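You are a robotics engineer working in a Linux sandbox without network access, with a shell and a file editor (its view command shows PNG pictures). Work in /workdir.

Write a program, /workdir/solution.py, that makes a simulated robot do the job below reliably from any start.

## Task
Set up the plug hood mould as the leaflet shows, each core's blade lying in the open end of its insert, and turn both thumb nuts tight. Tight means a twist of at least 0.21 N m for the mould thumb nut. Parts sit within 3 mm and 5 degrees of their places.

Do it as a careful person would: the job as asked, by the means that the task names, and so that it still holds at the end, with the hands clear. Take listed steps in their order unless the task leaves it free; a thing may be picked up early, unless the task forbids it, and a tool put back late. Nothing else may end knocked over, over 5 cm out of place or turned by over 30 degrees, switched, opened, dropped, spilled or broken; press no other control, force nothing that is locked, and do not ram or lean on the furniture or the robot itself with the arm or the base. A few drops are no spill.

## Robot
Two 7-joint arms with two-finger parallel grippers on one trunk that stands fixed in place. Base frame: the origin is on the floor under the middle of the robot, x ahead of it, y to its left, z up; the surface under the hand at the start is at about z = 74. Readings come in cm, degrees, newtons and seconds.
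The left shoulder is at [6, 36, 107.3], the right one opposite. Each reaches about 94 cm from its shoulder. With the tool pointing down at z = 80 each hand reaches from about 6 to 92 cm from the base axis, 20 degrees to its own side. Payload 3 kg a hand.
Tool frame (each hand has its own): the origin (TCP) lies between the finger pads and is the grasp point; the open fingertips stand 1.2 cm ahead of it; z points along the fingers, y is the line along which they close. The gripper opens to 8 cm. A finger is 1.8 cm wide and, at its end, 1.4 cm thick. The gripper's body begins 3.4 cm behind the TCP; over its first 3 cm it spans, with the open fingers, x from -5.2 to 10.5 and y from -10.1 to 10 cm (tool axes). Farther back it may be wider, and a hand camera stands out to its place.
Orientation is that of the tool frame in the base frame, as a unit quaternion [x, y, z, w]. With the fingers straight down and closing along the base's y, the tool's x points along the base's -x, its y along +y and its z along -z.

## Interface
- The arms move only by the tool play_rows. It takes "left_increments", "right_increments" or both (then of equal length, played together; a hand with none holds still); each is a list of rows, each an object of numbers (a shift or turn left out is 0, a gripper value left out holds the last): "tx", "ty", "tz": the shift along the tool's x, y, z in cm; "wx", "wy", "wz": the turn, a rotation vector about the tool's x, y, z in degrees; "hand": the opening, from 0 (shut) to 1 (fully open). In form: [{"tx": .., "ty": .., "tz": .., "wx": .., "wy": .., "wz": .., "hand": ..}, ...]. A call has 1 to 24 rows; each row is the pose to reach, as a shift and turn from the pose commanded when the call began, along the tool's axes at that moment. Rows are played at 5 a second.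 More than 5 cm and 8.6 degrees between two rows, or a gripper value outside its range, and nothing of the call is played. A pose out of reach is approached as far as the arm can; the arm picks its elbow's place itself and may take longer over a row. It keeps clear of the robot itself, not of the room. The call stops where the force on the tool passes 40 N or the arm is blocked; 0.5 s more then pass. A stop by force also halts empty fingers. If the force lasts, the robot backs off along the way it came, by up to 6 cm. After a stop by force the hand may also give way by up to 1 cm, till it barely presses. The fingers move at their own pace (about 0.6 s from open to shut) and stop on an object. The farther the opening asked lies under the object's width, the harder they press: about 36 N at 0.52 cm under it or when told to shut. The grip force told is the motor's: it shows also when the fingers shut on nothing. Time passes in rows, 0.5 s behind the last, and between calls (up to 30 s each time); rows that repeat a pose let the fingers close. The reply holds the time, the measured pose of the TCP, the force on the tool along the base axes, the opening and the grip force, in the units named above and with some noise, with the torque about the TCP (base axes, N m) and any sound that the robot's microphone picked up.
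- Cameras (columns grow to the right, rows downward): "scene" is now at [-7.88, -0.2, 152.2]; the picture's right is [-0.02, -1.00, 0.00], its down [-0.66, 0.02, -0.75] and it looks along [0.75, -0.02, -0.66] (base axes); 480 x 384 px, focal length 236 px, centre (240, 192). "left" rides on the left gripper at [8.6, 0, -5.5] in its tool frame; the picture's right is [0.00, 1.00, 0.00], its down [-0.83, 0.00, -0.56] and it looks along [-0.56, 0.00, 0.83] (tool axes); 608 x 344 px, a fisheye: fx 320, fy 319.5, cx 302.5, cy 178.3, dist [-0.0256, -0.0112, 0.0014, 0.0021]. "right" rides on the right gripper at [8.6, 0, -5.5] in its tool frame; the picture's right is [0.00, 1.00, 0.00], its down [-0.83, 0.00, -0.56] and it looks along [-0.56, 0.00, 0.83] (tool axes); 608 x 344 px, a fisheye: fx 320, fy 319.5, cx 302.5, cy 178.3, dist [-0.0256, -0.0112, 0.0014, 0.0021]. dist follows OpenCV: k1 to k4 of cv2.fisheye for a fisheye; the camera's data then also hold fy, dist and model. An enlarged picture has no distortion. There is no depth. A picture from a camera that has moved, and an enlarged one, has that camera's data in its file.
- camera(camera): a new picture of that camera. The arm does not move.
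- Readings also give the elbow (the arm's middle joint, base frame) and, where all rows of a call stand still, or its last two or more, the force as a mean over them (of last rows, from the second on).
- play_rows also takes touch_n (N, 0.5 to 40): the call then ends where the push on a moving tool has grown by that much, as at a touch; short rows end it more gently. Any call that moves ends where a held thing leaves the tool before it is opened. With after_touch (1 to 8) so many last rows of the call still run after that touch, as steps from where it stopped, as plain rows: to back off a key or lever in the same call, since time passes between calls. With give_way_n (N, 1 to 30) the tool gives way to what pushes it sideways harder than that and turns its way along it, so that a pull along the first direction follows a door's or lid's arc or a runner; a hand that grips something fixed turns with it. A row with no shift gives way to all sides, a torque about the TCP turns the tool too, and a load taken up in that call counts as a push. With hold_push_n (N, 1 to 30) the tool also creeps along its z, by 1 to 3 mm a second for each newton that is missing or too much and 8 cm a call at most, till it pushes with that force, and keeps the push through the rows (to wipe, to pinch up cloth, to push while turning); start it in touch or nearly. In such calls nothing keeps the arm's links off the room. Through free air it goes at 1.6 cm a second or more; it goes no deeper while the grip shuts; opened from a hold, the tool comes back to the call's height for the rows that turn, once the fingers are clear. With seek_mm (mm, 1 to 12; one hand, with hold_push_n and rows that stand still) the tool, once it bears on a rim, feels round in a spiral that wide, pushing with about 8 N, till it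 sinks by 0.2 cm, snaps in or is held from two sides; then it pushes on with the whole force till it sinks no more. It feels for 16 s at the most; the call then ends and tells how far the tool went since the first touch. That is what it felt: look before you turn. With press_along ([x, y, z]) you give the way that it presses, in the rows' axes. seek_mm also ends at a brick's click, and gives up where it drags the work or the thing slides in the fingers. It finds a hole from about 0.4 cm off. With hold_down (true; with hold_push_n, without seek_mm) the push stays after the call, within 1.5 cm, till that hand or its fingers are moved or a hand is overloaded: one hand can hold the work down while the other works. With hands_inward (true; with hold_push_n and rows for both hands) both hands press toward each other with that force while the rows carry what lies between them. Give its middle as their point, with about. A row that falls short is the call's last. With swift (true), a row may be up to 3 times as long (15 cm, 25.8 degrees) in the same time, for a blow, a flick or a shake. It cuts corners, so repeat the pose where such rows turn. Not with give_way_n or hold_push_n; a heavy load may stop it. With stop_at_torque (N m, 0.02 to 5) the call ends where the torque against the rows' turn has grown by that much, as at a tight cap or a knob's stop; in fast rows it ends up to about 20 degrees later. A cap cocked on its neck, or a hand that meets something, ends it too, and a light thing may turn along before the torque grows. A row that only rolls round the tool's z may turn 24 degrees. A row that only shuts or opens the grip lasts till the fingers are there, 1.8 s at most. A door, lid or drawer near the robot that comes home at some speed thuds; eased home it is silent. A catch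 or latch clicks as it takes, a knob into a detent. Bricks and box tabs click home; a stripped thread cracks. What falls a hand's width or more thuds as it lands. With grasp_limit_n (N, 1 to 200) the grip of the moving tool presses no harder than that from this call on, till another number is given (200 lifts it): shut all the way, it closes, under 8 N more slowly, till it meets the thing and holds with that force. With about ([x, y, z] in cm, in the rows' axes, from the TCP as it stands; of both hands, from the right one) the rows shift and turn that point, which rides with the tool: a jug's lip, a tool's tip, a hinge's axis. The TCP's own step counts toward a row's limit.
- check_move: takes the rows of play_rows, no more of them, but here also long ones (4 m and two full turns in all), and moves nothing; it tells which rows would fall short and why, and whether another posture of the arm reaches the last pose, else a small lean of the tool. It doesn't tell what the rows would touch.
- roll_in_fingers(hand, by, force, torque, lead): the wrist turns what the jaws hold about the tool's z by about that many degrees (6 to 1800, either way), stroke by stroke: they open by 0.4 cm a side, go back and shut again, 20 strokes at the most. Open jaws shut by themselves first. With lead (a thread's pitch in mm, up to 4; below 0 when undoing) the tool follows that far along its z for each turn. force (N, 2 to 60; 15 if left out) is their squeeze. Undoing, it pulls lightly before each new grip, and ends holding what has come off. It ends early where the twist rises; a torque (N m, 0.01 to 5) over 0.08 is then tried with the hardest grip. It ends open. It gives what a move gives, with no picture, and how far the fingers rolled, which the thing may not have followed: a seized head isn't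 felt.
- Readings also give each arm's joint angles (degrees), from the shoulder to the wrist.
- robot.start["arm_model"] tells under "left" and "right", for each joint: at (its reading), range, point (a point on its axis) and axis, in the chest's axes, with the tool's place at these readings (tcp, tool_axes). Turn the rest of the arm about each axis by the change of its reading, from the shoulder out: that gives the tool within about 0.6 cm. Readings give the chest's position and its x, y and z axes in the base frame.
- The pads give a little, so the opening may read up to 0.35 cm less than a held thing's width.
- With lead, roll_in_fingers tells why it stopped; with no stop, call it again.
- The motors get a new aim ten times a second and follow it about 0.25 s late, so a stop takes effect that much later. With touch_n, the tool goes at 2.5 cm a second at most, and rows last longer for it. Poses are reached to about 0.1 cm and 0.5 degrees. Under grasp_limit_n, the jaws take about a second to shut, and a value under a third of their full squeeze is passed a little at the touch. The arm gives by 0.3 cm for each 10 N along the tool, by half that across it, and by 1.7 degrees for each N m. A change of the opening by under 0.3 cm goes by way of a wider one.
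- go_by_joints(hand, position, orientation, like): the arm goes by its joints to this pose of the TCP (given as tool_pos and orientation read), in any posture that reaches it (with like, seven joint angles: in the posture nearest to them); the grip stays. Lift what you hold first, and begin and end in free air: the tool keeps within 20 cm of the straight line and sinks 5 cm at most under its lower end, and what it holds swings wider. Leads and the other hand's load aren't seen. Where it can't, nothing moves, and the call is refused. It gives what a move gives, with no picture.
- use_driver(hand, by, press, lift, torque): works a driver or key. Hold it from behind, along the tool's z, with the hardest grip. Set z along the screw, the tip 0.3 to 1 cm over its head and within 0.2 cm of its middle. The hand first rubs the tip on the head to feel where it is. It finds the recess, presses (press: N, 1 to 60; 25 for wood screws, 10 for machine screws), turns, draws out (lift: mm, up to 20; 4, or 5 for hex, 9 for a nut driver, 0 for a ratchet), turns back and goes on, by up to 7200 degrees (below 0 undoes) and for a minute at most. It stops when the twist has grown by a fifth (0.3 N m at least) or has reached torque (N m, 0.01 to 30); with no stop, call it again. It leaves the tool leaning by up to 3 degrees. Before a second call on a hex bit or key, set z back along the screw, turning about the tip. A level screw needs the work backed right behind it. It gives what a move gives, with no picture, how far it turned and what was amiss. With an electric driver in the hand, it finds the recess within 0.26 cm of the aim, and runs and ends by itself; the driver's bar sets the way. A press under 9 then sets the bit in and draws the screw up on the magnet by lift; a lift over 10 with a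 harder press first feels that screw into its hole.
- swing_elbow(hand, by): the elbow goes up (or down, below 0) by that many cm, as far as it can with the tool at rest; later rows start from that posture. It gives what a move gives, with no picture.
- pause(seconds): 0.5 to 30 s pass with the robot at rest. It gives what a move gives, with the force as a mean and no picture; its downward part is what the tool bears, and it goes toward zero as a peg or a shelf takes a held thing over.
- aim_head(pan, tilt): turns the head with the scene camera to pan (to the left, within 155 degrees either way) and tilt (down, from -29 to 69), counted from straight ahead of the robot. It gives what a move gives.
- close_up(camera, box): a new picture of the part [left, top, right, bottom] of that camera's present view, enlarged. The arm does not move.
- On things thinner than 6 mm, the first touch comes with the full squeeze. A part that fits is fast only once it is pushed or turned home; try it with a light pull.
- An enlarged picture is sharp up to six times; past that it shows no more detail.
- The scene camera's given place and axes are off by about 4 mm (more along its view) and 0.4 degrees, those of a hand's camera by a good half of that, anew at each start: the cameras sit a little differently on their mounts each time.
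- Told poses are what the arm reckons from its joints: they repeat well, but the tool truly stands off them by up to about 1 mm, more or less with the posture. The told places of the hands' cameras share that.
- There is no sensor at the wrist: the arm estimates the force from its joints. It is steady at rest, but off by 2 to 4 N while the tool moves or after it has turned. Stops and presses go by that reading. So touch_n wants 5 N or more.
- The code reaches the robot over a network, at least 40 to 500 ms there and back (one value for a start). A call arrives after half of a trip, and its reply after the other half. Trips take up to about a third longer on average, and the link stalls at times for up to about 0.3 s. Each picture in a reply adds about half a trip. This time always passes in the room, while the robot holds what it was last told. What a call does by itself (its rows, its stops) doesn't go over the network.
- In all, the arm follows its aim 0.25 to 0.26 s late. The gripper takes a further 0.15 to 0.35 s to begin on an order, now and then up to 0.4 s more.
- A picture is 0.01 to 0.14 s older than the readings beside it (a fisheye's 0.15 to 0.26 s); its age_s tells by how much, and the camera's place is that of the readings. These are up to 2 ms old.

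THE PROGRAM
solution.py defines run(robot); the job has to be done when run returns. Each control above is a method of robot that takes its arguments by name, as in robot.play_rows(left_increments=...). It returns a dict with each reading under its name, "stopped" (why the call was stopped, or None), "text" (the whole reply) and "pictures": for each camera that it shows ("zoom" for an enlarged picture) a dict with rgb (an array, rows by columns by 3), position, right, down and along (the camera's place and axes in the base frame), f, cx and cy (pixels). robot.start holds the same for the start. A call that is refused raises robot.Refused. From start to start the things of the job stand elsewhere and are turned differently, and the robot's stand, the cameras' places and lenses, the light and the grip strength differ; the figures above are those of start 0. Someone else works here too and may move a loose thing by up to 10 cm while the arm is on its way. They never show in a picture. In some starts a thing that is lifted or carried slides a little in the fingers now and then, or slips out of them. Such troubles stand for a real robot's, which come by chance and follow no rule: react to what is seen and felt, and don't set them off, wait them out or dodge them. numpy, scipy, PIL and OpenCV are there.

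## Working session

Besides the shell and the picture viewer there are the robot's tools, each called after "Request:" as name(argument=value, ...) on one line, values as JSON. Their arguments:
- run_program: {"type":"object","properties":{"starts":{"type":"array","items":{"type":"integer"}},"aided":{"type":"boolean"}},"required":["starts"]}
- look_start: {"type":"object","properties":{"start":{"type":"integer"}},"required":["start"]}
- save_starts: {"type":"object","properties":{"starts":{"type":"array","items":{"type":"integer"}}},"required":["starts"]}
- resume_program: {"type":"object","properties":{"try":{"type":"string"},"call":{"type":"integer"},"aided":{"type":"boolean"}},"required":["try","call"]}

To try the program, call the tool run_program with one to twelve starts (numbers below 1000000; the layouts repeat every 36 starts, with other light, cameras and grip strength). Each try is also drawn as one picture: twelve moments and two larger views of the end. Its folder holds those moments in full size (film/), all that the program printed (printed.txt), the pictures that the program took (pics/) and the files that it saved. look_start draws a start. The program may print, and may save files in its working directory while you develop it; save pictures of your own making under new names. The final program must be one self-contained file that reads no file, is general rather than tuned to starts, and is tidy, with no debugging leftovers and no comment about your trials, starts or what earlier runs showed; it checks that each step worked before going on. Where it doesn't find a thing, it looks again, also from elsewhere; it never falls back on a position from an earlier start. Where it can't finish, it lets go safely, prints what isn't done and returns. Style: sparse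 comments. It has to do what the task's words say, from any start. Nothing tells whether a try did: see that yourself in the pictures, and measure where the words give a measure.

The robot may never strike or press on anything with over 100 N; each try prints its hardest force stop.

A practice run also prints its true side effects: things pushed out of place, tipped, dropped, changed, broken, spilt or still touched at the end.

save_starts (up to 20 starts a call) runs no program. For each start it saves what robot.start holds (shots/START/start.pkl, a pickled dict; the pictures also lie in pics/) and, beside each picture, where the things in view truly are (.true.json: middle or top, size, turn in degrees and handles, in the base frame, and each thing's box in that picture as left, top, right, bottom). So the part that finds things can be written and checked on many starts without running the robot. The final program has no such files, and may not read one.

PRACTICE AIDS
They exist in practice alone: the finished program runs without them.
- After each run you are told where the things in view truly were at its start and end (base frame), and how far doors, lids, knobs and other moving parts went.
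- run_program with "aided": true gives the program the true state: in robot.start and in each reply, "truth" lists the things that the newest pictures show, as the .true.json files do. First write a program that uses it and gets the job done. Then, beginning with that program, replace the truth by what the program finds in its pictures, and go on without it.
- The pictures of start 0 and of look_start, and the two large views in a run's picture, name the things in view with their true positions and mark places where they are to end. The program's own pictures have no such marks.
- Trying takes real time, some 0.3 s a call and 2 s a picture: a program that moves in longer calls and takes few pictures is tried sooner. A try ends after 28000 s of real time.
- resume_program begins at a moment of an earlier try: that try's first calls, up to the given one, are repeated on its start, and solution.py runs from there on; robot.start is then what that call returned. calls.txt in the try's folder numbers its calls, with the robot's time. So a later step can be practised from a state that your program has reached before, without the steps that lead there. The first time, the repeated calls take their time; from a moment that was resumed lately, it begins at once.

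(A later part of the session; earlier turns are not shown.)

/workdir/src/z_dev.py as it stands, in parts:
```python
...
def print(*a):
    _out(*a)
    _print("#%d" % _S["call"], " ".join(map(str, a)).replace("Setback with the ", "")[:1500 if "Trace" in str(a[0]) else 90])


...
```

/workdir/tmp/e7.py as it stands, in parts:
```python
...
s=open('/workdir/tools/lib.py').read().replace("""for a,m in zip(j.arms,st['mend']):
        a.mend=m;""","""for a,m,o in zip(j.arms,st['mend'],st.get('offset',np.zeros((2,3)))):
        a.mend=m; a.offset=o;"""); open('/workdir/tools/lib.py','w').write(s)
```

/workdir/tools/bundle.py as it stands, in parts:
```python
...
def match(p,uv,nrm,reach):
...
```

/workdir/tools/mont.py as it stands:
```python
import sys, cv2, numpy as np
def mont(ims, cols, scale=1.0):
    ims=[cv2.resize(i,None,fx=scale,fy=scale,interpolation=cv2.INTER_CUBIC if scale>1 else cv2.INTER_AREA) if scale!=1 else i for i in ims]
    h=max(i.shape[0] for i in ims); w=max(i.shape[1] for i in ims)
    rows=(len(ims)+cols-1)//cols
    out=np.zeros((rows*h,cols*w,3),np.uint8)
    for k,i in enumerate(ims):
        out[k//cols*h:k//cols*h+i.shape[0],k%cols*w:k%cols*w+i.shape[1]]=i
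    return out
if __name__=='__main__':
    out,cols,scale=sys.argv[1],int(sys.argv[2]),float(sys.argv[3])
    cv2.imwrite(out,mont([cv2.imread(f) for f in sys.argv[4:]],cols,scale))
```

Request:
run_program(starts=[49,71,61,39,67,36,37,43,59,69,45,63], aided=true)

```text
start 49: the program ran to its end; ended at 890 s after 410 calls; force stops 0; side effects: none; picture: runs/019_start49/film.png
truly, at the start (base frame, cm): brass cavity insert middle [66.4, 12.1, 75.0], turned -76.0 degrees; wide core pin middle [80.0, -19.2, 75.6], turned -174.0 degrees; copper cavity insert middle [66.4, 16.6, 75.0], turned -94.0 degrees; slim core pin middle [47.4, -7.9, 75.6], turned 88.0 degrees; copper cavity insert middle [50.0, 2.2, 75.0], turned -105.0 degrees; slim core pin middle [63.3, -35.6, 75.6], turned -68.0 degrees; brass cavity insert middle [59.3, 5.5, 75.0], turned -88.0 degrees; wide core pin middle [88.3, -37.0, 75.6], turned 59.0 degrees; guide pin middle [50.0, -11.5, 76.1], turned 115.0 degrees; guide pin middle [81.3, -5.9, 76.1], turned -11.0 degrees; mould top plate middle [74.0, -11.2, 74.8], turned -91.0 degrees; sprue bush middle [51.2, -24.6, 75.2], turned -178.0 degrees; mould thumb nut middle [83.6, 21.5, 74.8], turned 51.0 degrees; mould thumb nut middle [80.9, 0.4, 74.8], turned -148.0 degrees; mould bolster middle [63.0, -11.0, 77.6], turned -90.0 degrees; nylon spacer middle [60.0, -43.9, 78.3], turned -90.0 degrees
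truly, at the end (base frame, cm): brass cavity insert middle [64.3, -5.6, 76.4], turned -90.0 degrees; wide core pin middle [62.2, -16.3, 77.0], turned -89.0 degrees; copper cavity insert middle [64.3, -12.8, 76.4], turned -90.0 degrees; slim core pin middle [62.2, -9.2, 77.0], turned -90.0 degrees; copper cavity insert middle [64.3, -9.2, 76.4], turned -90.0 degrees; slim core pin middle [62.1, -12.8, 77.0], turned -90.0 degrees; brass cavity insert middle [64.3, -16.4, 76.4], turned -90.0 degrees; wide core pin middle [62.2, -5.6, 77.0], turned -90.0 degrees; guide pin middle [64.2, -19.2, 77.5], turned 40.0 degrees; guide pin middle [64.3, -2.8, 77.5], turned 79.0 degrees; mould top plate middle [64.2, -10.9, 78.2], turned -90.0 degrees; sprue bush middle [64.3, -11.0, 79.2], turned -178.0 degrees; mould thumb nut middle [64.3, -21.8, 79.8], turned 7.0 degrees; mould thumb nut middle [64.3, -0.2, 79.8], turned 127.0 degrees; nylon spacer middle [60.0, -49.5, 78.3], turned -90.0 degrees; nylon spacer middle [60.0, -43.9, 78.3], turned -90.0 degrees
#35 brass insert: the brass insert is not where it was seen
#410 The mould is set up and both thumb nuts are tight.
#410 END calls 410 cpu 86 real 1380

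start 71: the program ran to its end; ended at 1024 s after 387 calls; force stops 0; side effects: none; picture: runs/019_start71/film.png
truly, at the start (base frame, cm): brass cavity insert middle [49.7, 4.7, 75.0], turned -80.0 degrees; wide core pin middle [59.9, -8.6, 75.6], turned 29.0 degrees; copper cavity insert middle [69.9, 15.9, 75.0], turned -117.0 degrees; slim core pin middle [59.8, -26.5, 75.6], turned 102.0 degrees; copper cavity insert middle [51.9, -2.6, 75.0], turned -79.0 degrees; slim core pin middle [69.8, -23.1, 75.6], turned 70.0 degrees; brass cavity insert middle [72.5, 10.2, 75.0], turned -94.0 degrees; wide core pin middle [93.5, -33.5, 75.6], turned 95.0 degrees; guide pin middle [54.4, -10.3, 76.1], turned 180.0 degrees; guide pin middle [60.0, 17.4, 76.1], turned -102.0 degrees; mould top plate middle [83.2, -4.5, 74.8], turned 95.0 degrees; sprue bush middle [84.0, -33.4, 75.2], turned -4.0 degrees; mould thumb nut middle [80.4, 25.6, 74.8], turned -77.0 degrees; mould thumb nut middle [58.7, 4.4, 74.8], turned -96.0 degrees; mould bolster middle [68.0, -6.0, 77.6], turned -90.0 degrees; nylon spacer middle [65.0, -38.9, 78.3], turned -90.0 degrees
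truly, at the end (base frame, cm): brass cavity insert middle [69.3, -11.4, 76.4], turned -90.0 degrees; wide core pin middle [67.2, -11.4, 77.0], turned -89.0 degrees; copper cavity insert middle [69.3, -4.2, 76.4], turned -89.0 degrees; slim core pin middle [67.1, -4.2, 77.0], turned -90.0 degrees; copper cavity insert middle [69.2, -7.8, 76.4], turned -90.0 degrees; slim core pin middle [67.1, -7.8, 77.0], turned -90.0 degrees; brass cavity insert middle [69.2, -0.6, 76.4], turned -90.0 degrees; wide core pin middle [67.2, -0.6, 77.0], turned -90.0 degrees; guide pin middle [69.2, -14.2, 77.5], turned -77.0 degrees; guide pin middle [69.2, 2.2, 77.5], turned -13.0 degrees; mould top plate middle [69.2, -5.9, 78.2], turned 90.0 degrees; sprue bush middle [69.1, -5.9, 79.2], turned 26.0 degrees; mould thumb nut middle [69.2, 4.8, 79.8], turned -146.0 degrees; mould thumb nut middle [69.3, -16.8, 79.8], turned -121.0 degrees; nylon spacer middle [65.0, -44.5, 78.3], turned -90.0 degrees; nylon spacer middle [65.0, -38.9, 78.3], turned -90.0 degrees
#237 top plate: the fingers met something on the way to the top plate
#387 The mould is set up and both thumb nuts are tight.
#387 END calls 387 cpu 228 real 1659

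start 61: the program ran to its end; ended at 1139 s after 513 calls; force stops 0; side effects: none; picture: runs/019_start61/film.png
truly, at the start (base frame, cm): brass cavity insert middle [54.2, 10.5, 75.0], turned -165.0 degrees; wide core pin middle [59.7, -21.2, 75.6], turned -9.0 degrees; copper cavity insert middle [62.6, 26.3, 75.0], turned -99.0 degrees; slim core pin middle [50.4, -13.2, 75.6], turned 97.0 degrees; copper cavity insert middle [47.9, 3.8, 75.0], turned -105.0 degrees; slim core pin middle [49.2, -32.1, 75.6], turned -146.0 degrees; brass cavity insert middle [63.5, 17.8, 75.0], turned 39.0 degrees; wide core pin middle [42.9, -16.7, 75.6], turned -18.0 degrees; guide pin middle [72.6, 17.3, 76.1], turned -179.0 degrees; guide pin middle [66.8, 19.5, 74.6], turned 112.0 degrees; mould top plate middle [74.5, -2.6, 74.8], turned -96.0 degrees; sprue bush middle [69.1, -20.9, 75.2], turned -79.0 degrees; mould thumb nut middle [83.1, 5.2, 74.8], turned -176.0 degrees; mould thumb nut middle [86.7, -27.2, 74.8], turned 32.0 degrees; guide rod middle [72.5, -33.9, 84.2], turned -90.0 degrees; press iron middle [80.0, -36.7, 87.8], turned -90.0 degrees
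truly, at the end (base frame, cm): brass cavity insert middle [64.3, -6.4, 76.4], turned -90.0 degrees; wide core pin middle [62.2, 4.4, 77.0], turned -90.0 degrees; copper cavity insert middle [64.3, -2.8, 76.4], turned -90.0 degrees; slim core pin middle [62.2, -2.8, 77.0], turned -90.0 degrees; copper cavity insert middle [64.3, 0.8, 76.4], turned -90.0 degrees; slim core pin middle [62.2, 0.8, 77.0], turned -90.0 degrees; brass cavity insert middle [64.3, 4.4, 76.4], turned -90.0 degrees; wide core pin middle [62.2, -6.4, 77.0], turned -90.0 degrees; guide pin middle [64.3, -9.2, 77.5], turned 90.0 degrees; guide pin middle [64.3, 7.2, 77.5], turned 81.0 degrees; mould top plate middle [64.3, -1.0, 78.2], turned -90.0 degrees; sprue bush middle [64.3, -1.1, 79.2], turned -78.0 degrees; mould thumb nut middle [64.3, -11.8, 79.8], turned 123.0 degrees; mould thumb nut middle [64.3, 9.8, 79.8], turned 9.0 degrees; nylon spacer middle [60.0, -39.5, 78.3], turned -90.0 degrees; nylon spacer middle [60.0, -33.9, 78.3], turned -90.0 degrees
#192 guide pin: the guide pin is not where it was seen
#205 guide pin: the guide pin is not where it was seen
#227 guide pin: the guide pin is not in the fingers
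#248 guide pin: the guide pin is not in the fingers
#513 The mould is set up and both thumb nuts are tight.
#513 END calls 513 cpu 133 real 1827

start 39: the program ran to its end; ended at 1017 s after 392 calls; force stops 0; side effects: none; picture: runs/019_start39/film.png
truly, at the start (base frame, cm): brass cavity insert middle [61.2, 22.0, 75.0], turned -53.0 degrees; wide core pin middle [55.6, 7.2, 75.6], turned -129.0 degrees; copper cavity insert middle [74.9, 26.0, 75.0], turned -94.0 degrees; slim core pin middle [52.4, -0.9, 75.6], turned -12.0 degrees; copper cavity insert middle [57.8, 16.5, 75.0], turned -80.0 degrees; slim core pin middle [57.8, -10.9, 75.6], turned -42.0 degrees; brass cavity insert middle [71.0, 19.1, 75.0], turned 83.0 degrees; wide core pin middle [47.4, -8.1, 75.6], turned 108.0 degrees; guide pin middle [75.2, 14.7, 76.1], turned -51.0 degrees; guide pin middle [75.4, 5.5, 76.1], turned -9.0 degrees; mould top plate middle [81.1, 0.3, 74.8], turned -94.0 degrees; sprue bush middle [70.4, -21.9, 75.2], turned -101.0 degrees; mould thumb nut middle [88.9, 11.1, 74.8], turned -106.0 degrees; mould thumb nut middle [76.3, -23.3, 74.8], turned -134.0 degrees; nylon spacer middle [65.0, -33.9, 78.3], turned -90.0 degrees; guide rod middle [77.5, -33.9, 84.2], turned -90.0 degrees
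truly, at the end (base frame, cm): brass cavity insert middle [69.2, -6.4, 76.4], turned -91.0 degrees; wide core pin middle [67.1, -6.4, 77.0], turned -90.0 degrees; copper cavity insert middle [69.2, -2.8, 76.4], turned -91.0 degrees; slim core pin middle [67.1, 0.8, 77.0], turned -90.0 degrees; copper cavity insert middle [69.2, 0.8, 76.4], turned -91.0 degrees; slim core pin middle [67.1, -2.8, 77.0], turned -91.0 degrees; brass cavity insert middle [69.3, 4.4, 76.4], turned -90.0 degrees; wide core pin middle [67.2, 4.4, 77.0], turned -91.0 degrees; guide pin middle [69.2, -9.2, 77.5], turned 39.0 degrees; guide pin middle [69.3, 7.2, 77.5], turned 66.0 degrees; mould top plate middle [69.2, -1.1, 78.2], turned -90.0 degrees; sprue bush middle [69.2, -1.1, 79.2], turned -101.0 degrees; mould thumb nut middle [69.3, 9.8, 79.8], turned -52.0 degrees; mould thumb nut middle [69.2, -11.8, 79.8], turned -160.0 degrees; nylon spacer middle [65.0, -39.5, 78.3], turned -90.0 degrees; nylon spacer middle [65.0, -33.9, 78.3], turned -90.0 degrees
#188 top plate: the top plate is not where it was seen
#392 The mould is set up and both thumb nuts are tight.
#392 END calls 392 cpu 92 real 1856

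start 67: the program ran to its end; ended at 930 s after 414 calls; force stops 0; side effects: none; picture: runs/019_start67/film.png
truly, at the start (base frame, cm): brass cavity insert middle [53.8, 20.7, 75.0], turned -116.0 degrees; wide core pin middle [53.9, -7.7, 75.6], turned 113.0 degrees; copper cavity insert middle [68.3, 22.9, 75.0], turned -123.0 degrees; slim core pin middle [54.4, -16.8, 75.6], turned -94.0 degrees; copper cavity insert middle [48.7, 5.6, 75.0], turned -70.0 degrees; slim core pin middle [82.0, -12.2, 75.6], turned -25.0 degrees; brass cavity insert middle [60.0, 18.4, 75.0], turned -93.0 degrees; wide core pin middle [63.6, -21.8, 75.6], turned -66.0 degrees; guide pin middle [78.8, 28.3, 76.1], turned 38.0 degrees; guide pin middle [42.6, 8.0, 76.1], turned 67.0 degrees; mould top plate middle [75.3, -1.0, 74.8], turned -88.0 degrees; sprue bush middle [41.3, -8.8, 75.2], turned -17.0 degrees; mould thumb nut middle [81.7, 5.7, 74.8], turned -92.0 degrees; mould thumb nut middle [71.7, -26.7, 74.8], turned -89.0 degrees; guide rod middle [72.5, -33.9, 84.2], turned -90.0 degrees; press iron middle [80.0, -36.7, 87.8], turned -90.0 degrees
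truly, at the end (base frame, cm): brass cavity insert middle [64.3, 4.4, 76.4], turned -89.0 degrees; wide core pin middle [62.1, -6.4, 77.0], turned -90.0 degrees; copper cavity insert middle [64.3, 0.8, 76.4], turned -90.0 degrees; slim core pin middle [62.2, -2.7, 77.0], turned -90.0 degrees; copper cavity insert middle [64.3, -2.8, 76.4], turned -90.0 degrees; slim core pin middle [62.2, 0.8, 77.0], turned -90.0 degrees; brass cavity insert middle [64.3, -6.4, 76.4], turned -90.0 degrees; wide core pin middle [62.1, 4.4, 77.0], turned -90.0 degrees; guide pin middle [64.3, -9.1, 77.5], turned -53.0 degrees; guide pin middle [64.3, 7.2, 77.5], turned 157.0 degrees; mould top plate middle [64.3, -1.0, 78.2], turned -90.0 degrees; sprue bush middle [64.3, -1.0, 79.2], turned -17.0 degrees; mould thumb nut middle [64.3, 9.8, 79.8], turned -131.0 degrees; mould thumb nut middle [64.3, -11.8, 79.8], turned -98.0 degrees; nylon spacer middle [60.0, -39.5, 78.3], turned -90.0 degrees; nylon spacer middle [60.0, -33.9, 78.3], turned -90.0 degrees
#68 copper insert: the copper insert is not in the fingers
#196 guide pin: stopped in row 5 (left hand): the held thing left the tool; the commanded pose 
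#209 guide pin: the guide pin is not where it was seen
#414 The mould is set up and both thumb nuts are tight.
#414 END calls 414 cpu 87 real 1469

start 36: the program ran to its end; ended at 881 s after 366 calls; force stops 0; side effects: none; picture: runs/019_start36/film.png
truly, at the start (base frame, cm): brass cavity insert middle [52.1, 13.1, 75.0], turned 157.0 degrees; wide core pin middle [58.8, -2.1, 75.6], turned 3.0 degrees; copper cavity insert middle [57.6, 7.9, 75.0], turned -95.0 degrees; slim core pin middle [54.9, -3.3, 75.6], turned 177.0 degrees; copper cavity insert middle [50.4, 5.0, 75.0], turned -80.0 degrees; slim core pin middle [55.2, -19.5, 75.6], turned -109.0 degrees; brass cavity insert middle [68.3, 19.2, 75.0], turned -88.0 degrees; wide core pin middle [86.9, -12.5, 75.6], turned -20.0 degrees; guide pin middle [93.6, 23.3, 76.1], turned -84.0 degrees; mould top plate middle [77.5, -3.6, 74.8], turned -88.0 degrees; sprue bush middle [54.7, -9.6, 75.2], turned -174.0 degrees; mould thumb nut middle [85.0, 31.1, 74.8], turned -171.0 degrees; mould thumb nut middle [62.3, -20.6, 74.8], turned -65.0 degrees; mould bolster middle [68.0, -1.0, 77.6], turned -90.0 degrees; nylon spacer middle [65.0, -33.9, 78.3], turned -90.0 degrees; return spring middle [71.0, -33.9, 79.0], turned -90.0 degrees
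truly, at the end (base frame, cm): brass cavity insert middle [69.2, -6.4, 76.4], turned -90.0 degrees; wide core pin middle [67.1, -6.4, 77.0], turned -90.0 degrees; copper cavity insert middle [69.2, 0.8, 76.4], turned -90.0 degrees; slim core pin middle [67.1, 0.8, 77.0], turned -90.0 degrees; copper cavity insert middle [69.2, -2.8, 76.4], turned -90.0 degrees; slim core pin middle [67.1, -2.8, 77.0], turned -90.0 degrees; brass cavity insert middle [69.2, 4.4, 76.4], turned -89.0 degrees; wide core pin middle [67.1, 4.4, 77.0], turned -90.0 degrees; guide pin middle [69.2, 7.2, 77.5], turned 6.0 degrees; mould top plate middle [69.2, -1.0, 78.2], turned -90.0 degrees; sprue bush middle [69.1, -1.1, 79.2], turned -174.0 degrees; mould thumb nut middle [69.2, 9.8, 79.8], turned 122.0 degrees; mould thumb nut middle [69.2, -11.8, 79.8], turned -84.0 degrees; nylon spacer middle [65.0, -39.5, 78.3], turned -90.0 degrees; nylon spacer middle [65.0, -33.9, 78.3], turned -90.0 degrees; new press base middle [67.0, -59.5, 85.5], turned -90.0 degrees
#245 thumb nut: stopped in row 9 (right hand): the held thing left the tool; the commanded pose
#366 The mould is set up and both thumb nuts are tight.
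#366 END calls 366 cpu 46 real 1449

start 37: the program ran to its end; ended at 1188 s after 468 calls; force stops 0; side effects: none; picture: runs/019_start37/film.png
truly, at the start (base frame, cm): brass cavity insert middle [58.0, 25.6, 75.0], turned -99.0 degrees; wide core pin middle [83.2, -26.6, 75.6], turned 70.0 degrees; copper cavity insert middle [65.5, 21.9, 75.0], turned -88.0 degrees; slim core pin middle [47.0, -14.9, 75.6], turned 169.0 degrees; copper cavity insert middle [54.7, 14.6, 75.0], turned -94.0 degrees; slim core pin middle [49.9, 3.4, 75.6], turned 19.0 degrees; brass cavity insert middle [67.1, 16.8, 75.0], turned -72.0 degrees; wide core pin middle [83.4, -14.0, 75.6], turned 25.0 degrees; guide pin middle [50.3, -2.5, 76.1], turned 77.0 degrees; guide pin middle [70.6, 3.0, 76.1], turned -107.0 degrees; mould top plate middle [76.3, -1.4, 74.8], turned -91.0 degrees; sprue bush middle [66.3, -18.8, 75.2], turned 164.0 degrees; mould thumb nut middle [84.2, 9.5, 74.8], turned -110.0 degrees; mould thumb nut middle [84.2, -0.2, 74.8], turned -165.0 degrees; mould bolster middle [63.0, -1.0, 77.6], turned -90.0 degrees; nylon spacer middle [60.0, -33.9, 78.3], turned -90.0 degrees
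truly, at the end (base frame, cm): brass cavity insert middle [64.2, -6.3, 76.4], turned -90.0 degrees; wide core pin middle [62.1, 4.4, 77.0], turned -90.0 degrees; copper cavity insert middle [64.2, -2.7, 76.4], turned -90.0 degrees; slim core pin middle [62.1, 0.8, 77.0], turned -90.0 degrees; copper cavity insert middle [64.3, 0.8, 76.4], turned -90.0 degrees; slim core pin middle [62.1, -2.8, 77.0], turned -90.0 degrees; brass cavity insert middle [64.3, 4.4, 76.4], turned -90.0 degrees; wide core pin middle [62.1, -6.4, 77.0], turned -90.0 degrees; guide pin middle [64.2, -9.2, 77.5], turned -55.0 degrees; guide pin middle [64.2, 7.2, 77.5], turned -15.0 degrees; mould top plate middle [64.2, -0.9, 78.2], turned -90.0 degrees; sprue bush middle [64.1, -1.0, 79.2], turned 164.0 degrees; mould thumb nut middle [64.3, -11.8, 79.8], turned -168.0 degrees; mould thumb nut middle [64.2, 9.8, 79.8], turned -124.0 degrees; nylon spacer middle [60.0, -39.5, 78.3], turned -90.0 degrees; nylon spacer middle [60.0, -33.9, 78.3], turned -90.0 degrees
#51 brass insert: the fingers met something on the way to the brass insert
#151 wide core: the wide core is not in the fingers
#174 wide core: stopped in row 2 (left hand): the held thing left the tool; the commanded pose 
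#257 guide pin: stopped in row 13 (left hand): the held thing left the tool; the commanded pose
#468 The mould is set up and both thumb nuts are tight.
#468 END calls 468 cpu 145 real 1773

start 43: the program ran to its end; ended at 842 s after 352 calls; force stops 0; side effects: none; picture: runs/019_start43/film.png
truly, at the start (base frame, cm): brass cavity insert middle [56.9, 19.6, 75.0], turned -114.0 degrees; wide core pin middle [54.7, -29.8, 75.6], turned -115.0 degrees; copper cavity insert middle [64.6, 15.3, 75.0], turned -109.0 degrees; slim core pin middle [86.6, -31.1, 75.6], turned 65.0 degrees; copper cavity insert middle [50.4, 6.6, 75.0], turned -86.0 degrees; slim core pin middle [67.9, -32.0, 75.6], turned 40.0 degrees; brass cavity insert middle [53.9, 11.5, 75.0], turned -86.0 degrees; wide core pin middle [48.7, -14.0, 75.6], turned -43.0 degrees; guide pin middle [79.9, -18.8, 76.1], turned -39.0 degrees; guide pin middle [80.6, -12.2, 76.1], turned -20.0 degrees; mould top plate middle [72.7, -7.6, 74.8], turned -93.0 degrees; sprue bush middle [83.3, -25.5, 75.2], turned -122.0 degrees; mould thumb nut middle [80.8, -3.5, 74.8], turned 176.0 degrees; mould thumb nut middle [63.8, -24.1, 74.8], turned -175.0 degrees; nylon spacer middle [60.0, -38.9, 78.3], turned -90.0 degrees; return spring middle [66.0, -38.9, 79.0], turned -90.0 degrees
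truly, at the end (base frame, cm): brass cavity insert middle [64.2, -11.4, 76.4], turned -90.0 degrees; wide core pin middle [62.2, -0.6, 77.0], turned -90.0 degrees; copper cavity insert middle [64.3, -4.2, 76.4], turned -90.0 degrees; slim core pin middle [62.2, -4.2, 77.0], turned -90.0 degrees; copper cavity insert middle [64.3, -7.8, 76.4], turned -90.0 degrees; slim core pin middle [62.2, -7.8, 77.0], turned -90.0 degrees; brass cavity insert middle [64.2, -0.6, 76.4], turned -90.0 degrees; wide core pin middle [62.2, -11.4, 77.0], turned -90.0 degrees; guide pin middle [64.3, -14.1, 77.5], turned -114.0 degrees; guide pin middle [64.3, 2.2, 77.5], turned 70.0 degrees; mould top plate middle [64.3, -6.0, 78.2], turned -90.0 degrees; sprue bush middle [64.2, -6.0, 79.2], turned -123.0 degrees; mould thumb nut middle [64.3, 4.8, 79.8], turned 168.0 degrees; mould thumb nut middle [64.3, -16.8, 79.8], turned 159.0 degrees; nylon spacer middle [60.0, -44.5, 78.3], turned -90.0 degrees; nylon spacer middle [60.0, -38.9, 78.3], turned -90.0 degrees
#352 The mould is set up and both thumb nuts are tight.
#352 END calls 352 cpu 62 real 1321

start 59: the program ran to its end; ended at 1195 s after 542 calls; force stops 0; side effects: none; picture: runs/019_start59/film.png
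truly, at the start (base frame, cm): brass cavity insert middle [50.8, 24.0, 75.0], turned -22.0 degrees; wide core pin middle [43.7, -12.4, 75.6], turned -86.0 degrees; copper cavity insert middle [71.3, 26.1, 75.0], turned 51.0 degrees; slim core pin middle [86.7, -26.5, 75.6], turned 137.0 degrees; copper cavity insert middle [43.4, 4.3, 75.0], turned -9.0 degrees; slim core pin middle [54.0, -14.3, 75.6], turned -136.0 degrees; brass cavity insert middle [62.5, 19.8, 75.0], turned -91.0 degrees; wide core pin middle [68.7, -28.8, 75.6], turned 83.0 degrees; guide pin middle [70.3, -10.9, 76.1], turned -159.0 degrees; guide pin middle [61.8, 15.2, 76.1], turned 100.0 degrees; mould top plate middle [75.3, -0.9, 74.8], turned -91.0 degrees; sprue bush middle [48.5, 6.8, 75.2], turned -94.0 degrees; mould thumb nut middle [81.2, 0.0, 74.8], turned 3.0 degrees; mould thumb nut middle [66.7, -17.3, 74.8], turned -30.0 degrees; nylon spacer middle [60.0, -33.9, 78.3], turned -90.0 degrees; return spring middle [66.0, -33.9, 79.0], turned -90.0 degrees
truly, at the end (base frame, cm): brass cavity insert middle [64.3, 4.5, 76.4], turned -90.0 degrees; wide core pin middle [62.2, -6.4, 77.0], turned -90.0 degrees; copper cavity insert middle [64.3, 0.9, 76.4], turned -90.0 degrees; slim core pin middle [62.2, 0.8, 77.0], turned -90.0 degrees; copper cavity insert middle [64.3, -2.7, 76.4], turned -90.0 degrees; slim core pin middle [62.3, -2.8, 77.0], turned -90.0 degrees; brass cavity insert middle [64.3, -6.3, 76.4], turned -90.0 degrees; wide core pin middle [62.2, 4.4, 77.0], turned -90.0 degrees; guide pin middle [64.3, 7.2, 77.5], turned -70.0 degrees; guide pin middle [64.3, -9.1, 77.5], turned 38.0 degrees; mould top plate middle [64.4, -1.0, 78.2], turned -90.0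 degrees; sprue bush middle [64.4, -1.0, 79.2], turned -95.0 degrees; mould thumb nut middle [64.3, 9.8, 79.8], turned -12.0 degrees; mould thumb nut middle [64.3, -11.8, 79.8], turned -62.0 degrees; nylon spacer middle [60.0, -39.5, 78.3], turned -90.0 degrees; nylon spacer middle [60.0, -33.9, 78.3], turned -90.0 degrees
#47 brass insert: the brass insert is not where it was seen
#178 wide core: the wide core is not in the fingers
#199 wide core: stopped in row 6 (right hand): the held thing left the tool; the commanded pose
#272 slim core: stopped in row 1 (right hand): the held thing left the tool; the commanded pose
#307 slim core: the slim core is not in the fingers
#327 slim core: stopped in row 15 (left hand): the held thing left the tool; the commanded pose
#542 The mould is set up and both thumb nuts are tight.
#542 END calls 542 cpu 192 real 1849

start 69: the program ran to its end; ended at 755 s after 342 calls; force stops 0; side effects: none; picture: runs/019_start69/film.png
truly, at the start (base frame, cm): brass cavity insert middle [53.0, 14.3, 75.0], turned -124.0 degrees; wide core pin middle [57.6, 5.0, 75.6], turned 128.0 degrees; copper cavity insert middle [69.6, 18.5, 75.0], turned -66.0 degrees; slim core pin middle [59.3, -43.1, 75.6], turned 176.0 degrees; copper cavity insert middle [51.1, 1.0, 75.0], turned 155.0 degrees; slim core pin middle [47.2, -8.0, 75.6], turned 20.0 degrees; brass cavity insert middle [67.3, 11.6, 75.0], turned -52.0 degrees; wide core pin middle [64.3, -32.8, 75.6], turned -101.0 degrees; guide pin middle [88.2, 21.7, 76.1], turned 56.0 degrees; guide pin middle [88.3, -9.4, 76.1], turned 149.0 degrees; mould top plate middle [58.1, -16.8, 74.8], turned 90.0 degrees; sprue bush middle [80.8, -15.0, 75.2],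 turned -113.0 degrees; mould thumb nut middle [77.0, 0.4, 74.8], turned 117.0 degrees; mould thumb nut middle [65.4, -25.0, 74.8], turned -57.0 degrees; nylon spacer middle [65.0, -38.9, 78.3], turned -90.0 degrees; guide rod middle [77.5, -38.9, 84.2], turned -90.0 degrees
truly, at the end (base frame, cm): brass cavity insert middle [69.3, -11.4, 76.4], turned -90.0 degrees; wide core pin middle [67.2, -11.4, 77.0], turned -90.0 degrees; copper cavity insert middle [69.3, -7.7, 76.4], turned -90.0 degrees; slim core pin middle [67.2, -4.2, 77.0], turned -90.0 degrees; copper cavity insert middle [69.3, -4.2, 76.4], turned -90.0 degrees; slim core pin middle [67.2, -7.8, 77.0], turned -90.0 degrees; brass cavity insert middle [69.3, -0.6, 76.4], turned -90.0 degrees; wide core pin middle [67.2, -0.6, 77.0], turned -90.0 degrees; guide pin middle [69.3, -14.1, 77.5], turned -19.0 degrees; guide pin middle [69.3, 2.3, 77.5], turned -136.0 degrees; mould top plate middle [69.4, -5.9, 78.2], turned 90.0 degrees; sprue bush middle [69.4, -5.9, 79.2], turned -114.0 degrees; mould thumb nut middle [69.3, 4.8, 79.8], turned 138.0 degrees; mould thumb nut middle [69.3, -16.8, 79.8], turned -84.0 degrees; nylon spacer middle [65.0, -44.5, 78.3], turned -90.0 degrees; nylon spacer middle [65.0, -38.9, 78.3], turned -90.0 degrees
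#342 The mould is set up and both thumb nuts are tight.
#342 END calls 342 cpu 35 real 1253

start 45: the program ran to its end; ended at 813 s after 356 calls; force stops 0; side effects: none; picture: runs/019_start45/film.png
truly, at the start (base frame, cm): brass cavity insert middle [50.4, 18.1, 75.0], turned -84.0 degrees; wide core pin middle [59.1, -26.1, 75.6], turned -31.0 degrees; copper cavity insert middle [61.7, 21.4, 75.0], turned -97.0 degrees; slim core pin middle [67.1, -26.2, 75.6], turned -122.0 degrees; copper cavity insert middle [52.3, 9.8, 75.0], turned 93.0 degrees; slim core pin middle [82.3, 5.2, 75.6], turned -117.0 degrees; brass cavity insert middle [65.0, 9.9, 75.0], turned -89.0 degrees; wide core pin middle [74.1, -9.0, 75.6], turned 13.0 degrees; guide pin middle [72.1, -2.7, 76.1], turned 34.0 degrees; guide pin middle [75.7, 21.1, 76.1], turned 176.0 degrees; mould top plate middle [46.2, -5.2, 74.8], turned 59.0 degrees; sprue bush middle [82.9, -4.7, 75.2], turned 172.0 degrees; mould thumb nut middle [72.1, 6.1, 74.8], turned 147.0 degrees; mould thumb nut middle [77.3, -18.2, 74.8], turned -106.0 degrees; press iron middle [80.0, -41.7, 87.8], turned -90.0 degrees; guide rod middle [72.5, -38.9, 84.2], turned -90.0 degrees
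truly, at the end (base frame, cm): brass cavity insert middle [64.2, -0.6, 76.4], turned -90.0 degrees; wide core pin middle [62.1, -11.4, 77.0], turned -90.0 degrees; copper cavity insert middle [64.3, -7.7, 76.4], turned -90.0 degrees; slim core pin middle [62.1, -7.8, 77.0], turned -90.0 degrees; copper cavity insert middle [64.2, -4.1, 76.4], turned -90.0 degrees; slim core pin middle [62.2, -4.2, 77.0], turned -90.0 degrees; brass cavity insert middle [64.3, -11.4, 76.4], turned -90.0 degrees; wide core pin middle [62.1, -0.6, 77.0], turned -90.0 degrees; guide pin middle [64.3, -14.1, 77.5], turned -56.0 degrees; guide pin middle [64.2, 2.3, 77.5], turned -138.0 degrees; mould top plate middle [64.2, -6.0, 78.2], turned 90.0 degrees; sprue bush middle [64.1, -6.0, 79.2], turned 172.0 degrees; mould thumb nut middle [64.3, 4.8, 79.8], turned 123.0 degrees; mould thumb nut middle [64.3, -16.8, 79.8], turned -102.0 degrees; nylon spacer middle [60.0, -44.5, 78.3], turned -90.0 degrees; nylon spacer middle [60.0, -38.9, 78.3], turned -90.0 degrees
#176 guide pin: the guide pin is not where it was seen
#356 The mould is set up and both thumb nuts are tight.
#356 END calls 356 cpu 60 real 1317

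start 63: the program ran to its end; ended at 1075 s after 408 calls; force stops 0; side effects: none; picture: runs/019_start63/film.png
truly, at the start (base frame, cm): brass cavity insert middle [62.3, 36.8, 75.0], turned -54.0 degrees; wide core pin middle [72.4, -0.7, 75.6], turned -72.0 degrees; copper cavity insert middle [69.4, 35.6, 75.0], turned -74.0 degrees; slim core pin middle [62.5, -10.8, 75.6], turned -60.0 degrees; copper cavity insert middle [59.0, 26.1, 75.0], turned -62.0 degrees; slim core pin middle [44.0, -4.7, 75.6], turned -167.0 degrees; brass cavity insert middle [69.0, 28.2, 75.0], turned -97.0 degrees; wide core pin middle [74.8, 5.9, 75.6], turned 58.0 degrees; guide pin middle [63.8, 24.1, 76.1], turned -73.0 degrees; guide pin middle [74.9, 36.1, 76.1], turned -109.0 degrees; mould top plate middle [51.0, 17.6, 74.8], turned 92.0 degrees; sprue bush middle [80.8, -0.2, 75.2], turned 115.0 degrees; mould thumb nut middle [80.5, 11.4, 74.8], turned -113.0 degrees; mould thumb nut middle [75.0, 21.6, 74.8], turned 2.0 degrees; nylon spacer middle [60.0, -23.9, 78.3], turned -90.0 degrees; return spring middle [66.0, -23.9, 79.0], turned -90.0 degrees
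truly, at the end (base frame, cm): brass cavity insert middle [64.3, 3.7, 76.4], turned -90.0 degrees; wide core pin middle [62.2, 3.7, 77.0], turned -90.0 degrees; copper cavity insert middle [64.3, 10.8, 76.4], turned -90.0 degrees; slim core pin middle [62.2, 7.3, 77.0], turned -90.0 degrees; copper cavity insert middle [64.3, 7.3, 76.4], turned -90.0 degrees; slim core pin middle [62.1, 10.8, 77.0], turned -90.0 degrees; brass cavity insert middle [64.3, 14.4, 76.4], turned -89.0 degrees; wide core pin middle [62.2, 14.4, 77.0], turned -90.0 degrees; guide pin middle [64.3, 17.2, 77.5], turned -73.0 degrees; guide pin middle [64.3, 0.8, 77.5], turned 162.0 degrees; mould top plate middle [64.3, 8.9, 78.2], turned 90.0 degrees; sprue bush middle [64.3, 8.9, 79.2], turned 116.0 degrees; mould thumb nut middle [64.3, 19.8, 79.8], turned -159.0 degrees; mould thumb nut middle [64.3, -1.8, 79.8], turned -30.0 degrees; new press base middle [62.0, -49.5, 85.5], turned -90.0 degrees; pegged anvil middle [56.0, -66.7, 75.9], turned -86.0 degrees
#214 top plate: stopped in row 9 (left hand): the held thing left the tool; the commanded pose 
#408 The mould is set up and both thumb nuts are tight.
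#408 END calls 408 cpu 166 real 1819
```

```bash
cd /workdir && cp -r src tmp/src_v3
cat > tools/odd.py <<'P'
import re,glob,sys,numpy as np
for f in sorted(glob.glob('/workdir/runs/%s*/trace.txt'%sys.argv[1])):
    out=[]; kind=''
    for l in open(f):
        m=re.match(r'#(\d+) ===== ([a-z ]+)@',l)
        if m: kind=m[2]
        n=l.split()[0] if l.strip() else ''
        m=re.match(r'#\d+ seat ([a-z ]+)\[.*?s(\d\.\d+) e.*?[\d}] \[(.*?)\]',l)
        if m:
            o=np.linalg.norm(np.array(m[3].split(),float))
            if o>.16 or float(m[2])-o<.48: out.append('%s seat %s s%s o%.2f'%(n,kind,m[2],o))
        m=re.match(r'#\d+ load \[.*?\] (\d\.\d+) slid(!?) \[(.*?)\] (\d\.\d+).*?(\{.*\})? v',l)
        if m and (m[2] or float(m[1])<.42 or 'WRONG' in l): out.append('%s load %s %s %s%s %s'%(n,kind,m[1],m[2],m[4],m[5]))
        m=re.match(r'#\d+ short \[(.*?)\]',l)
        if m and float(m[1].split()[2])>(.95 if kind=='thumb nut' else .2): out.append('%s short %s %s'%(n,kind,m[1].split()[2]))
        if re.match(r'#\d+ inspect',l) and 'WRONG' in l.split('->')[1]: out.append('%s inspect %s'%(n,l.split('->')[1].strip()[:-7]))
        m=re.match(r'#\d+ draw_near .*(DRAG|RAKE)',l)
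        if m: out.append('%s %s %s'%(n,m[1],kind))
        if '40 N' in l and l.startswith('   .'): out.append(n+' FORCE')
    print(f.split('/')[-2][4:],' | '.join(out))
P
python3 tools/odd.py 019; cat tools/slides.py | head -40
```

```text
start36 
start37 #139 load wide core 0.145 !0.686 {-0.20 0.02 0.22 h1 T0} | #230 short slim core 0.28
start39 #213 short top plate 0.8 | #325 short thumb nut 2.04 | #331 short thumb nut 1.97 | #337 short thumb nut 1.99 | #341 short thumb nut 1.97 | #345 short thumb nut 1.98 | #349 short thumb nut 1.99
start43 
start45 #78 short copper insert 0.86 | #101 short copper insert 0.83
start49 #139 DRAG wide core
start59 #102 short copper insert 0.94 | #108 short copper insert 0.82 | #114 short copper insert 0.86 | #118 short copper insert 0.83 | #122 short copper insert 0.89 | #126 short copper insert 0.88 | #130 short copper insert 0.89 | #224 short wide core 0.22 | #294 load slim core 0.668 !0.832 {0.01 0.04 -0.29 h1 T2} | #351 short slim core 0.29
start61 #222 inspect guide pin[74.34 -2.82 76.1 ] h180 t180 s0.61 e1.7 {WRONG 10.04 6.38 -1.40 h0 T0} | #243 inspect guide pin[74.36 -2.77 76.1 ] h180 t180 s0.56 e1.5 {WRONG 10.06 6.43 -1.40 h0 T0} | #378 short thumb nut 2.17 | #447 DRAG thumb nut
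start63 #179 short guide pin 0.88 | #233 DRAG top plate | #247 short top plate 0.91 | #254 short top plate 0.88 | #261 short top plate 0.91 | #266 short top plate 0.9 | #271 short top plate 0.92 | #276 short top plate 0.91 | #281 short top plate 0.93
start67 #177 short slim core 1.08
start69 
start71 #61 short brass insert 0.87 | #135 DRAG wide core | #204 short guide pin 0.91
exec(open('/workdir/tools/lib.py').read())
import re
for d in sorted(sum([glob.glob('/workdir/runs/%s*'%a) for a in sys.argv[1:]],[])):
    run=d.split('/')[-1]; log=runlog(run); last={}; held=None; rd=None; n=0
    def P(r,s):
        p=shift(*r[s+'_tool_pos']); p[:3,:3]=Rotation.from_quat(r[s+'_orientation']).as_matrix(); return p
    for i,(name,k,r,_) in enumerate(log,1):
        if 'left_tool_pos' in r:
            rd=r; s='left' if 'left_increments' in k else 'right' if 'right_increments' in k else None
            if s and k[s+'_increments'][0].get('hand')==0 and len(k[s+'_increments'])==1 and r[s+'_gripper_width']>.3:
                t=min([t for t in T if t['name'] in NAMES],key=lambda t:np.linalg.norm(np.array(t['centre'])-r[s+'_tool_pos'])); held=(s,t,P(r,s),r['time_s'])
            elif s and k[s+'_increments'][0].get('hand',0)>0: held=None
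            elif held and s and r[s+'_gripper_width']<.3: print(run,i,'SLIP',held[1]['name'],'after %.1fs'%(r['time_s']-held[3]),'moved',P(r,s)[:3,3]-held[2][:3,3]); held=None
        if r.get('truth') and name=='close_up':
            T=r['truth']
            if held:
                s,t,p0,_=held; p=P(rd,s); c=[u for u in T if u['name']==t['name']]
                if c:
                    u=min(c,key=lambda u:np.linalg.norm(np.array(u['centre'])-p[:3,3])); n+=1
                    dd=carry(inverse(p),u['centre'])-carry(inverse(p0),t['centre'])
                    if np.linalg.norm(dd)>.17 or abs(u['tilt']-t['tilt'])>2.5: print(run,i,t['name'],dd,'tilt %.0f->%.0f'%(t['tilt'],u['tilt']),'lean %.0f %.0f'%(lean_of(p0),lean_of(p)),'dyaw %.1f'%wrap(u['yaw']-t['yaw']-heading(p@inverse(p0))))
                held=None
```

```bash
cd /workdir && f(){ awk -v a=$2 -v b=$3 '{n=$1; gsub(/[#.]/,"",n); if(n+0>=a && n+0<=b) print}' runs/019_start$1/trace.txt | sed -E 's/ q \[.*\]//; s/ slid .*\] [0-9.]+ ([a-z])/ \1/; s/stopped in row ([0-9]+).*/STOP\1/; s/v[0-9_]+[a-z]*.jpg//' | cut -c1-190; }; f 59 97 112; f 59 130 137 | grep "^#"; echo; f 39 321 355 | grep "^#"; echo; f 63 242 254; f 63 281 290
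```

```text
   .97 play l n20  t204 [71.29, 26.22, 80.96] F [-2.0, 3.7, 2.2] w 3.98 38.0 
   .98 play l n17  t209 [64.27, 0.99, 79.98] F [-2.1, 3.8, 1.6] w 3.98 37.6 
#99 load [ 0.09  0.    0.03  0.01 -0.25 -0.  ] 0.660 copper insert[64.29  0.99 78.56] h0 t0 s0.66 e0.0 {-0.01 -0.01 -0.04 h0 T0} 
#99 aim [ 0.    0.    0.01  0.12 -0.05 -0.04] [ 0.79 35.27] 
   .100 play l n4  t211 [64.31, 0.89, 79.16] F [-2.7, 3.6, 2.1] w 3.98 37.7 
   .101 play l n13 {'touch_n': 7} t213 [64.34, 0.89, 78.8] F [-0.5, 0.3, 0.4] w 3.98 38.0 STOP7
   .102 play l n10 {'touch_n': 7} t215 [64.34, 0.88, 78.79] F [0.1, -0.1, 0.2] w 3.98 37.9 STOP6
#102 short [ 0.03 -0.01  0.94] [0. 0.] 
   .103 play l n3  t216 [64.31, 0.92, 79.2] F [0.7, 0.1, -2.0] w 3.98 37.5 
   .104 play l n3  t217 [64.29, 0.9, 79.73] F [0.8, -0.5, -1.8] w 3.98 38.5 
#105 load [-0.    0.    0.02  0.06  0.15 -0.04] 0.673 copper insert[64.31  0.92 78.29] h0 t0 s0.67 e0.0 {0.01 -0.08 -0.11 h0 T0} 
#105 aim [ 0.02 -0.02  0.02  0.1  -0.08 -0.02] [ 0.78 31.63] 
   .106 play l n3  t218 [64.29, 0.81, 79.22] F [1.3, -0.2, -0.8] w 3.98 38.3 
   .107 play l n13 {'touch_n': 7} t221 [64.39, 0.85, 78.73] F [-1.0, -0.6, -0.1] w 3.98 37.9 STOP9
   .108 play l n9 {'touch_n': 7} t223 [64.32, 0.8, 78.7] F [0.7, -2.8, 0.0] w 3.98 38.0 STOP5
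#108 short [-0.01 -0.07  0.82] [0. 0.] 
   .109 play l n3  t224 [64.33, 0.96, 79.27] F [0.0, -0.4, -3.1] w 3.98 38.0 
   .110 play l n3  t225 [64.32, 0.87, 79.78] F [-0.2, -0.4, -3.1] w 3.98 37.9 
#111 load [-0.03  0.01  0.01 -0.04  0.22  0.01] 0.700 copper insert[64.34  0.86 78.32] h0 t0 s0.70 e0.0 {0.04 -0.14 -0.08 h0 T0} 
#111 aim [ 0.02 -0.01  0.02  0.12 -0.07 -0.04] [ 0.79 31.65] 
   .112 play l n3  t227 [64.3, 0.89, 79.21] F [-0.6, -0.2, -1.9] w 3.98 37.9 
#130 short [-0.14 -0.03  0.89] [-0.13  0.  ] 
#133 short [-0.05 -0.13 -0.1 ] [-0.07 -0.11] 
#136 seat copper insert[64.28  0.81 76.45] h-1 t0 s0.55 e7.1 {-0.02 -0.09 0.05 h-1 T0} [0.   0.03 0.  ] [copper insert[64.29  0.73 76.8 ] h1 t6 s0.41 e5.5 {-0.01 -0.17 0.40 h1 T0}; copper in
#136 ===== wide core@-5.4 
#136 plan wide core[ 68.77 -28.69  75.62] h173 t0 s0.67 e10.6 {0.07 0.11 0.02 h0 T0} wide core@-5.4 -> Move(right c3.04 w1.6 hc0.7 open3.8/2.8 pick y83 l8 end y-90 l7 SEAT sl0 at[0.  0.  3.3
#136 plan wide core[ 43.85 -12.43  75.62] h3 t0 s0.60 e8.4 {0.15 -0.03 0.02 h-1 T0} wide core@-5.4 -> Move(left c0.29 w1.6 hc0.0 open3.8/2.8 pick y3 l0 end y0 l0 SEAT sl0 at[0.  0.  2.6]) (0

#322 load [-0.1   0.05 -0.04 -0.09 -0.05  0.  ] 0.675 thumb nut[69.4   9.64 83.24] h60 t0 s0.68 e0.0 {-0.00 -0.06 -0.06 h0 T1} 
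#322 aim [ 0.04  0.11  0.1  -0.08 -0.1  -0.04] [ 0.57 25.91] 
#325 short [-0.03  0.02  2.04] [0. 0.] 
#328 load [-0.04 -0.02 -0.01 -0.05 -0.11  0.  ] 0.643 thumb nut[69.47  9.87 83.05] h60 t0 s0.64 e0.0 {0.07 -0.03 -0.05 h0 T1} 
#328 aim [ 0.1   0.13  0.16 -0.07  0.04 -0.21] [ 0.64 29.38] 
#331 short [-0.06  0.04  1.97] [0. 0.] 
#334 load [ 0.01  0.02  0.03 -0.06  0.04 -0.  ] 0.642 thumb nut[69.56  9.8  83.11] h60 t0 s0.64 e0.0 {0.06 -0.10 0.01 h0 T1} 
#334 aim [ 0.03  0.13  0.11 -0.08 -0.07  0.04] [ 0.56 24.16] 
#337 short [0.03 0.03 1.99] [0. 0.] 
#341 short [ 0.08 -0.01  1.97] [0.13 0.  ] 
#345 short [0.02 0.15 1.98] [0.07 0.11] 
#349 short [-0.12  0.12  1.99] [-0.06  0.11] 
#353 short [-0.12 -0.14  0.59] [-0.13  0.  ] 

   .242 play l n12  t597 [64.32, 9.24, 83.42] F [0.4, 0.6, -4.0] w 4.4 45.0 
#243 load [-0.    0.06  0.02  0.11  0.12 -0.12] 0.796 top plate[64.38  9.15 82.74] h0 t0 s0.80 e0.0 {-0.02 0.05 0.04 h0 T0} 
#243 aim [-0.02  0.    0.   -0.01  0.   -0.21] [0.81 3.37] 
   .244 play l n4  t599 [64.21, 9.17, 82.55] F [1.3, -0.8, -4.0] w 4.4 45.1 
   .245 play l n20 {'touch_n': 7} t604 [64.25, 9.16, 80.17] F [-1.1, 0.7, -2.3] w 4.4 45.0 
   .246 play l n13 {'touch_n': 7} t607 [64.28, 9.21, 79.79] F [-0.4, 0.4, -2.4] w 4.4 45.6 STOP8
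   .247 play l n10 {'touch_n': 7} t609 [64.17, 9.18, 79.78] F [0.6, -0.7, -4.3] w 4.4 44.5 STOP5
#247 short [-0.06 -0.01  0.91] [0. 0.] 
   .248 play l n9  t612 [64.18, 9.22, 82.66] F [1.4, -0.2, -6.9] w 4.4 44.3 
   .249 play l n3  t613 [64.19, 9.14, 83.16] F [0.0, 0.4, -7.6] w 4.4 44.7 
#250 load [ 0.02 -0.01  0.02  0.1  -0.03  0.03] 0.799 top plate[64.25  9.06 82.46] h-0 t0 s0.80 e0.0 {0.05 0.06 -0.04 h-0 T1} 
#250 aim [-0.01  0.    0.   -0.01  0.   -0.2 ] [0.83 3.32] 
   .251 play l n3  t616 [64.19, 9.22, 82.63] F [-0.1, -1.1, -4.9] w 4.4 45.0 
   .252 play l n20 {'touch_n': 7} t621 [64.32, 9.13, 80.27] F [-0.6, -0.1, -2.4] w 4.4 45.0 
   .253 play l n14 {'touch_n': 7} t623 [64.21, 9.19, 79.79] F [0.3, -0.1, -2.8] w 4.4 44.6 STOP8
   .254 play l n10 {'touch_n': 7} t625 [64.3, 9.16, 79.77] F [0.9, 0.5, -4.5] w 4.4 45.5 STOP5
#254 short [ 0.05 -0.01  0.88] [0. 0.] 
   .281 play l n10 {'touch_n': 7} t695 [64.15, 9.16, 79.81] F [1.3, -0.8, -3.5] w 4.4 45.6 STOP5
#281 short [-0.07 -0.01  0.93] [-0.13  0.  ] 
   .282 play l n9  t697 [63.99, 9.21, 82.58] F [0.6, -1.0, -6.5] w 4.4 45.4 
   .283 play l n2  t699 [64.15, 9.03, 82.58] F [-0.7, 0.9, -6.4] w 4.4 45.4 
   .284 play l n20 {'touch_n': 7} t704 [64.25, 9.08, 80.33] F [0.3, -1.2, -2.2] w 4.4 44.8 
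   .285 play l n13 {'touch_n': 7} t707 [64.15, 9.09, 78.92] F [-1.2, -1.0, -0.3] w 4.4 44.9 
#285 short [-0.07 -0.08  0.04] [-0.07 -0.11] 
   .286 play l n1  t710 [64.13, 9.13, 78.93] F [-1.0, -0.6, -0.9] w 5.6 0.1 
   .287 play l n9  t712 [64.07, 9.14, 84.7] F [-1.5, -0.1, -2.2] w 5.6 0.0 
#288 seat top plate[64.21  9.02 78.2 ] h0 t0 s0.83 e31.7 {0.01 0.02 0.00 h0 T0} [-0.01  0.03  0.02] [top plate[64.33  9.   78.97] h-0 t10 s0.30 e4.3 {WRONG 0.13 -0.00 0.77 h-0 T0}] 
#288 ===== sprue bush@0.0 
#288 plan sprue bush[80.7  -0.1  75.21] h0 t0 s0.68 e9.4 {-0.10 0.10 0.01 h0 T0} sprue bush@0.0 -> Move(left c2.14 w2.8 hc0.3 open5.0/4.0 pick y165 l15 end y165 l15 SEAT sl0 at[0.  0.  2.5])
   .289 play l n20  t720 [80.54, -0.15, 82.71] F [-1.1, -0.5, -1.1] w 5.0 0.0 
   .290 play l n2  t721 [80.69, -0.1, 82.84] F [-0.2, 0.1, -0.7] w 5.0 0.1 
```

```bash
cd /workdir && python3 tools/mont.py tmp/a.png 3 0.8 $(ls runs/019_start59/v099*aim.jpg runs/019_start39/v322*aim.jpg runs/019_start63/v24[2-5]*aim.jpg runs/019_start45/v07[4-7]*aim.jpg runs/019_start71/v05[7-9]*aim.jpg runs/019_start61/v37[4-6]*aim.jpg)
```

```text
(no output)
```

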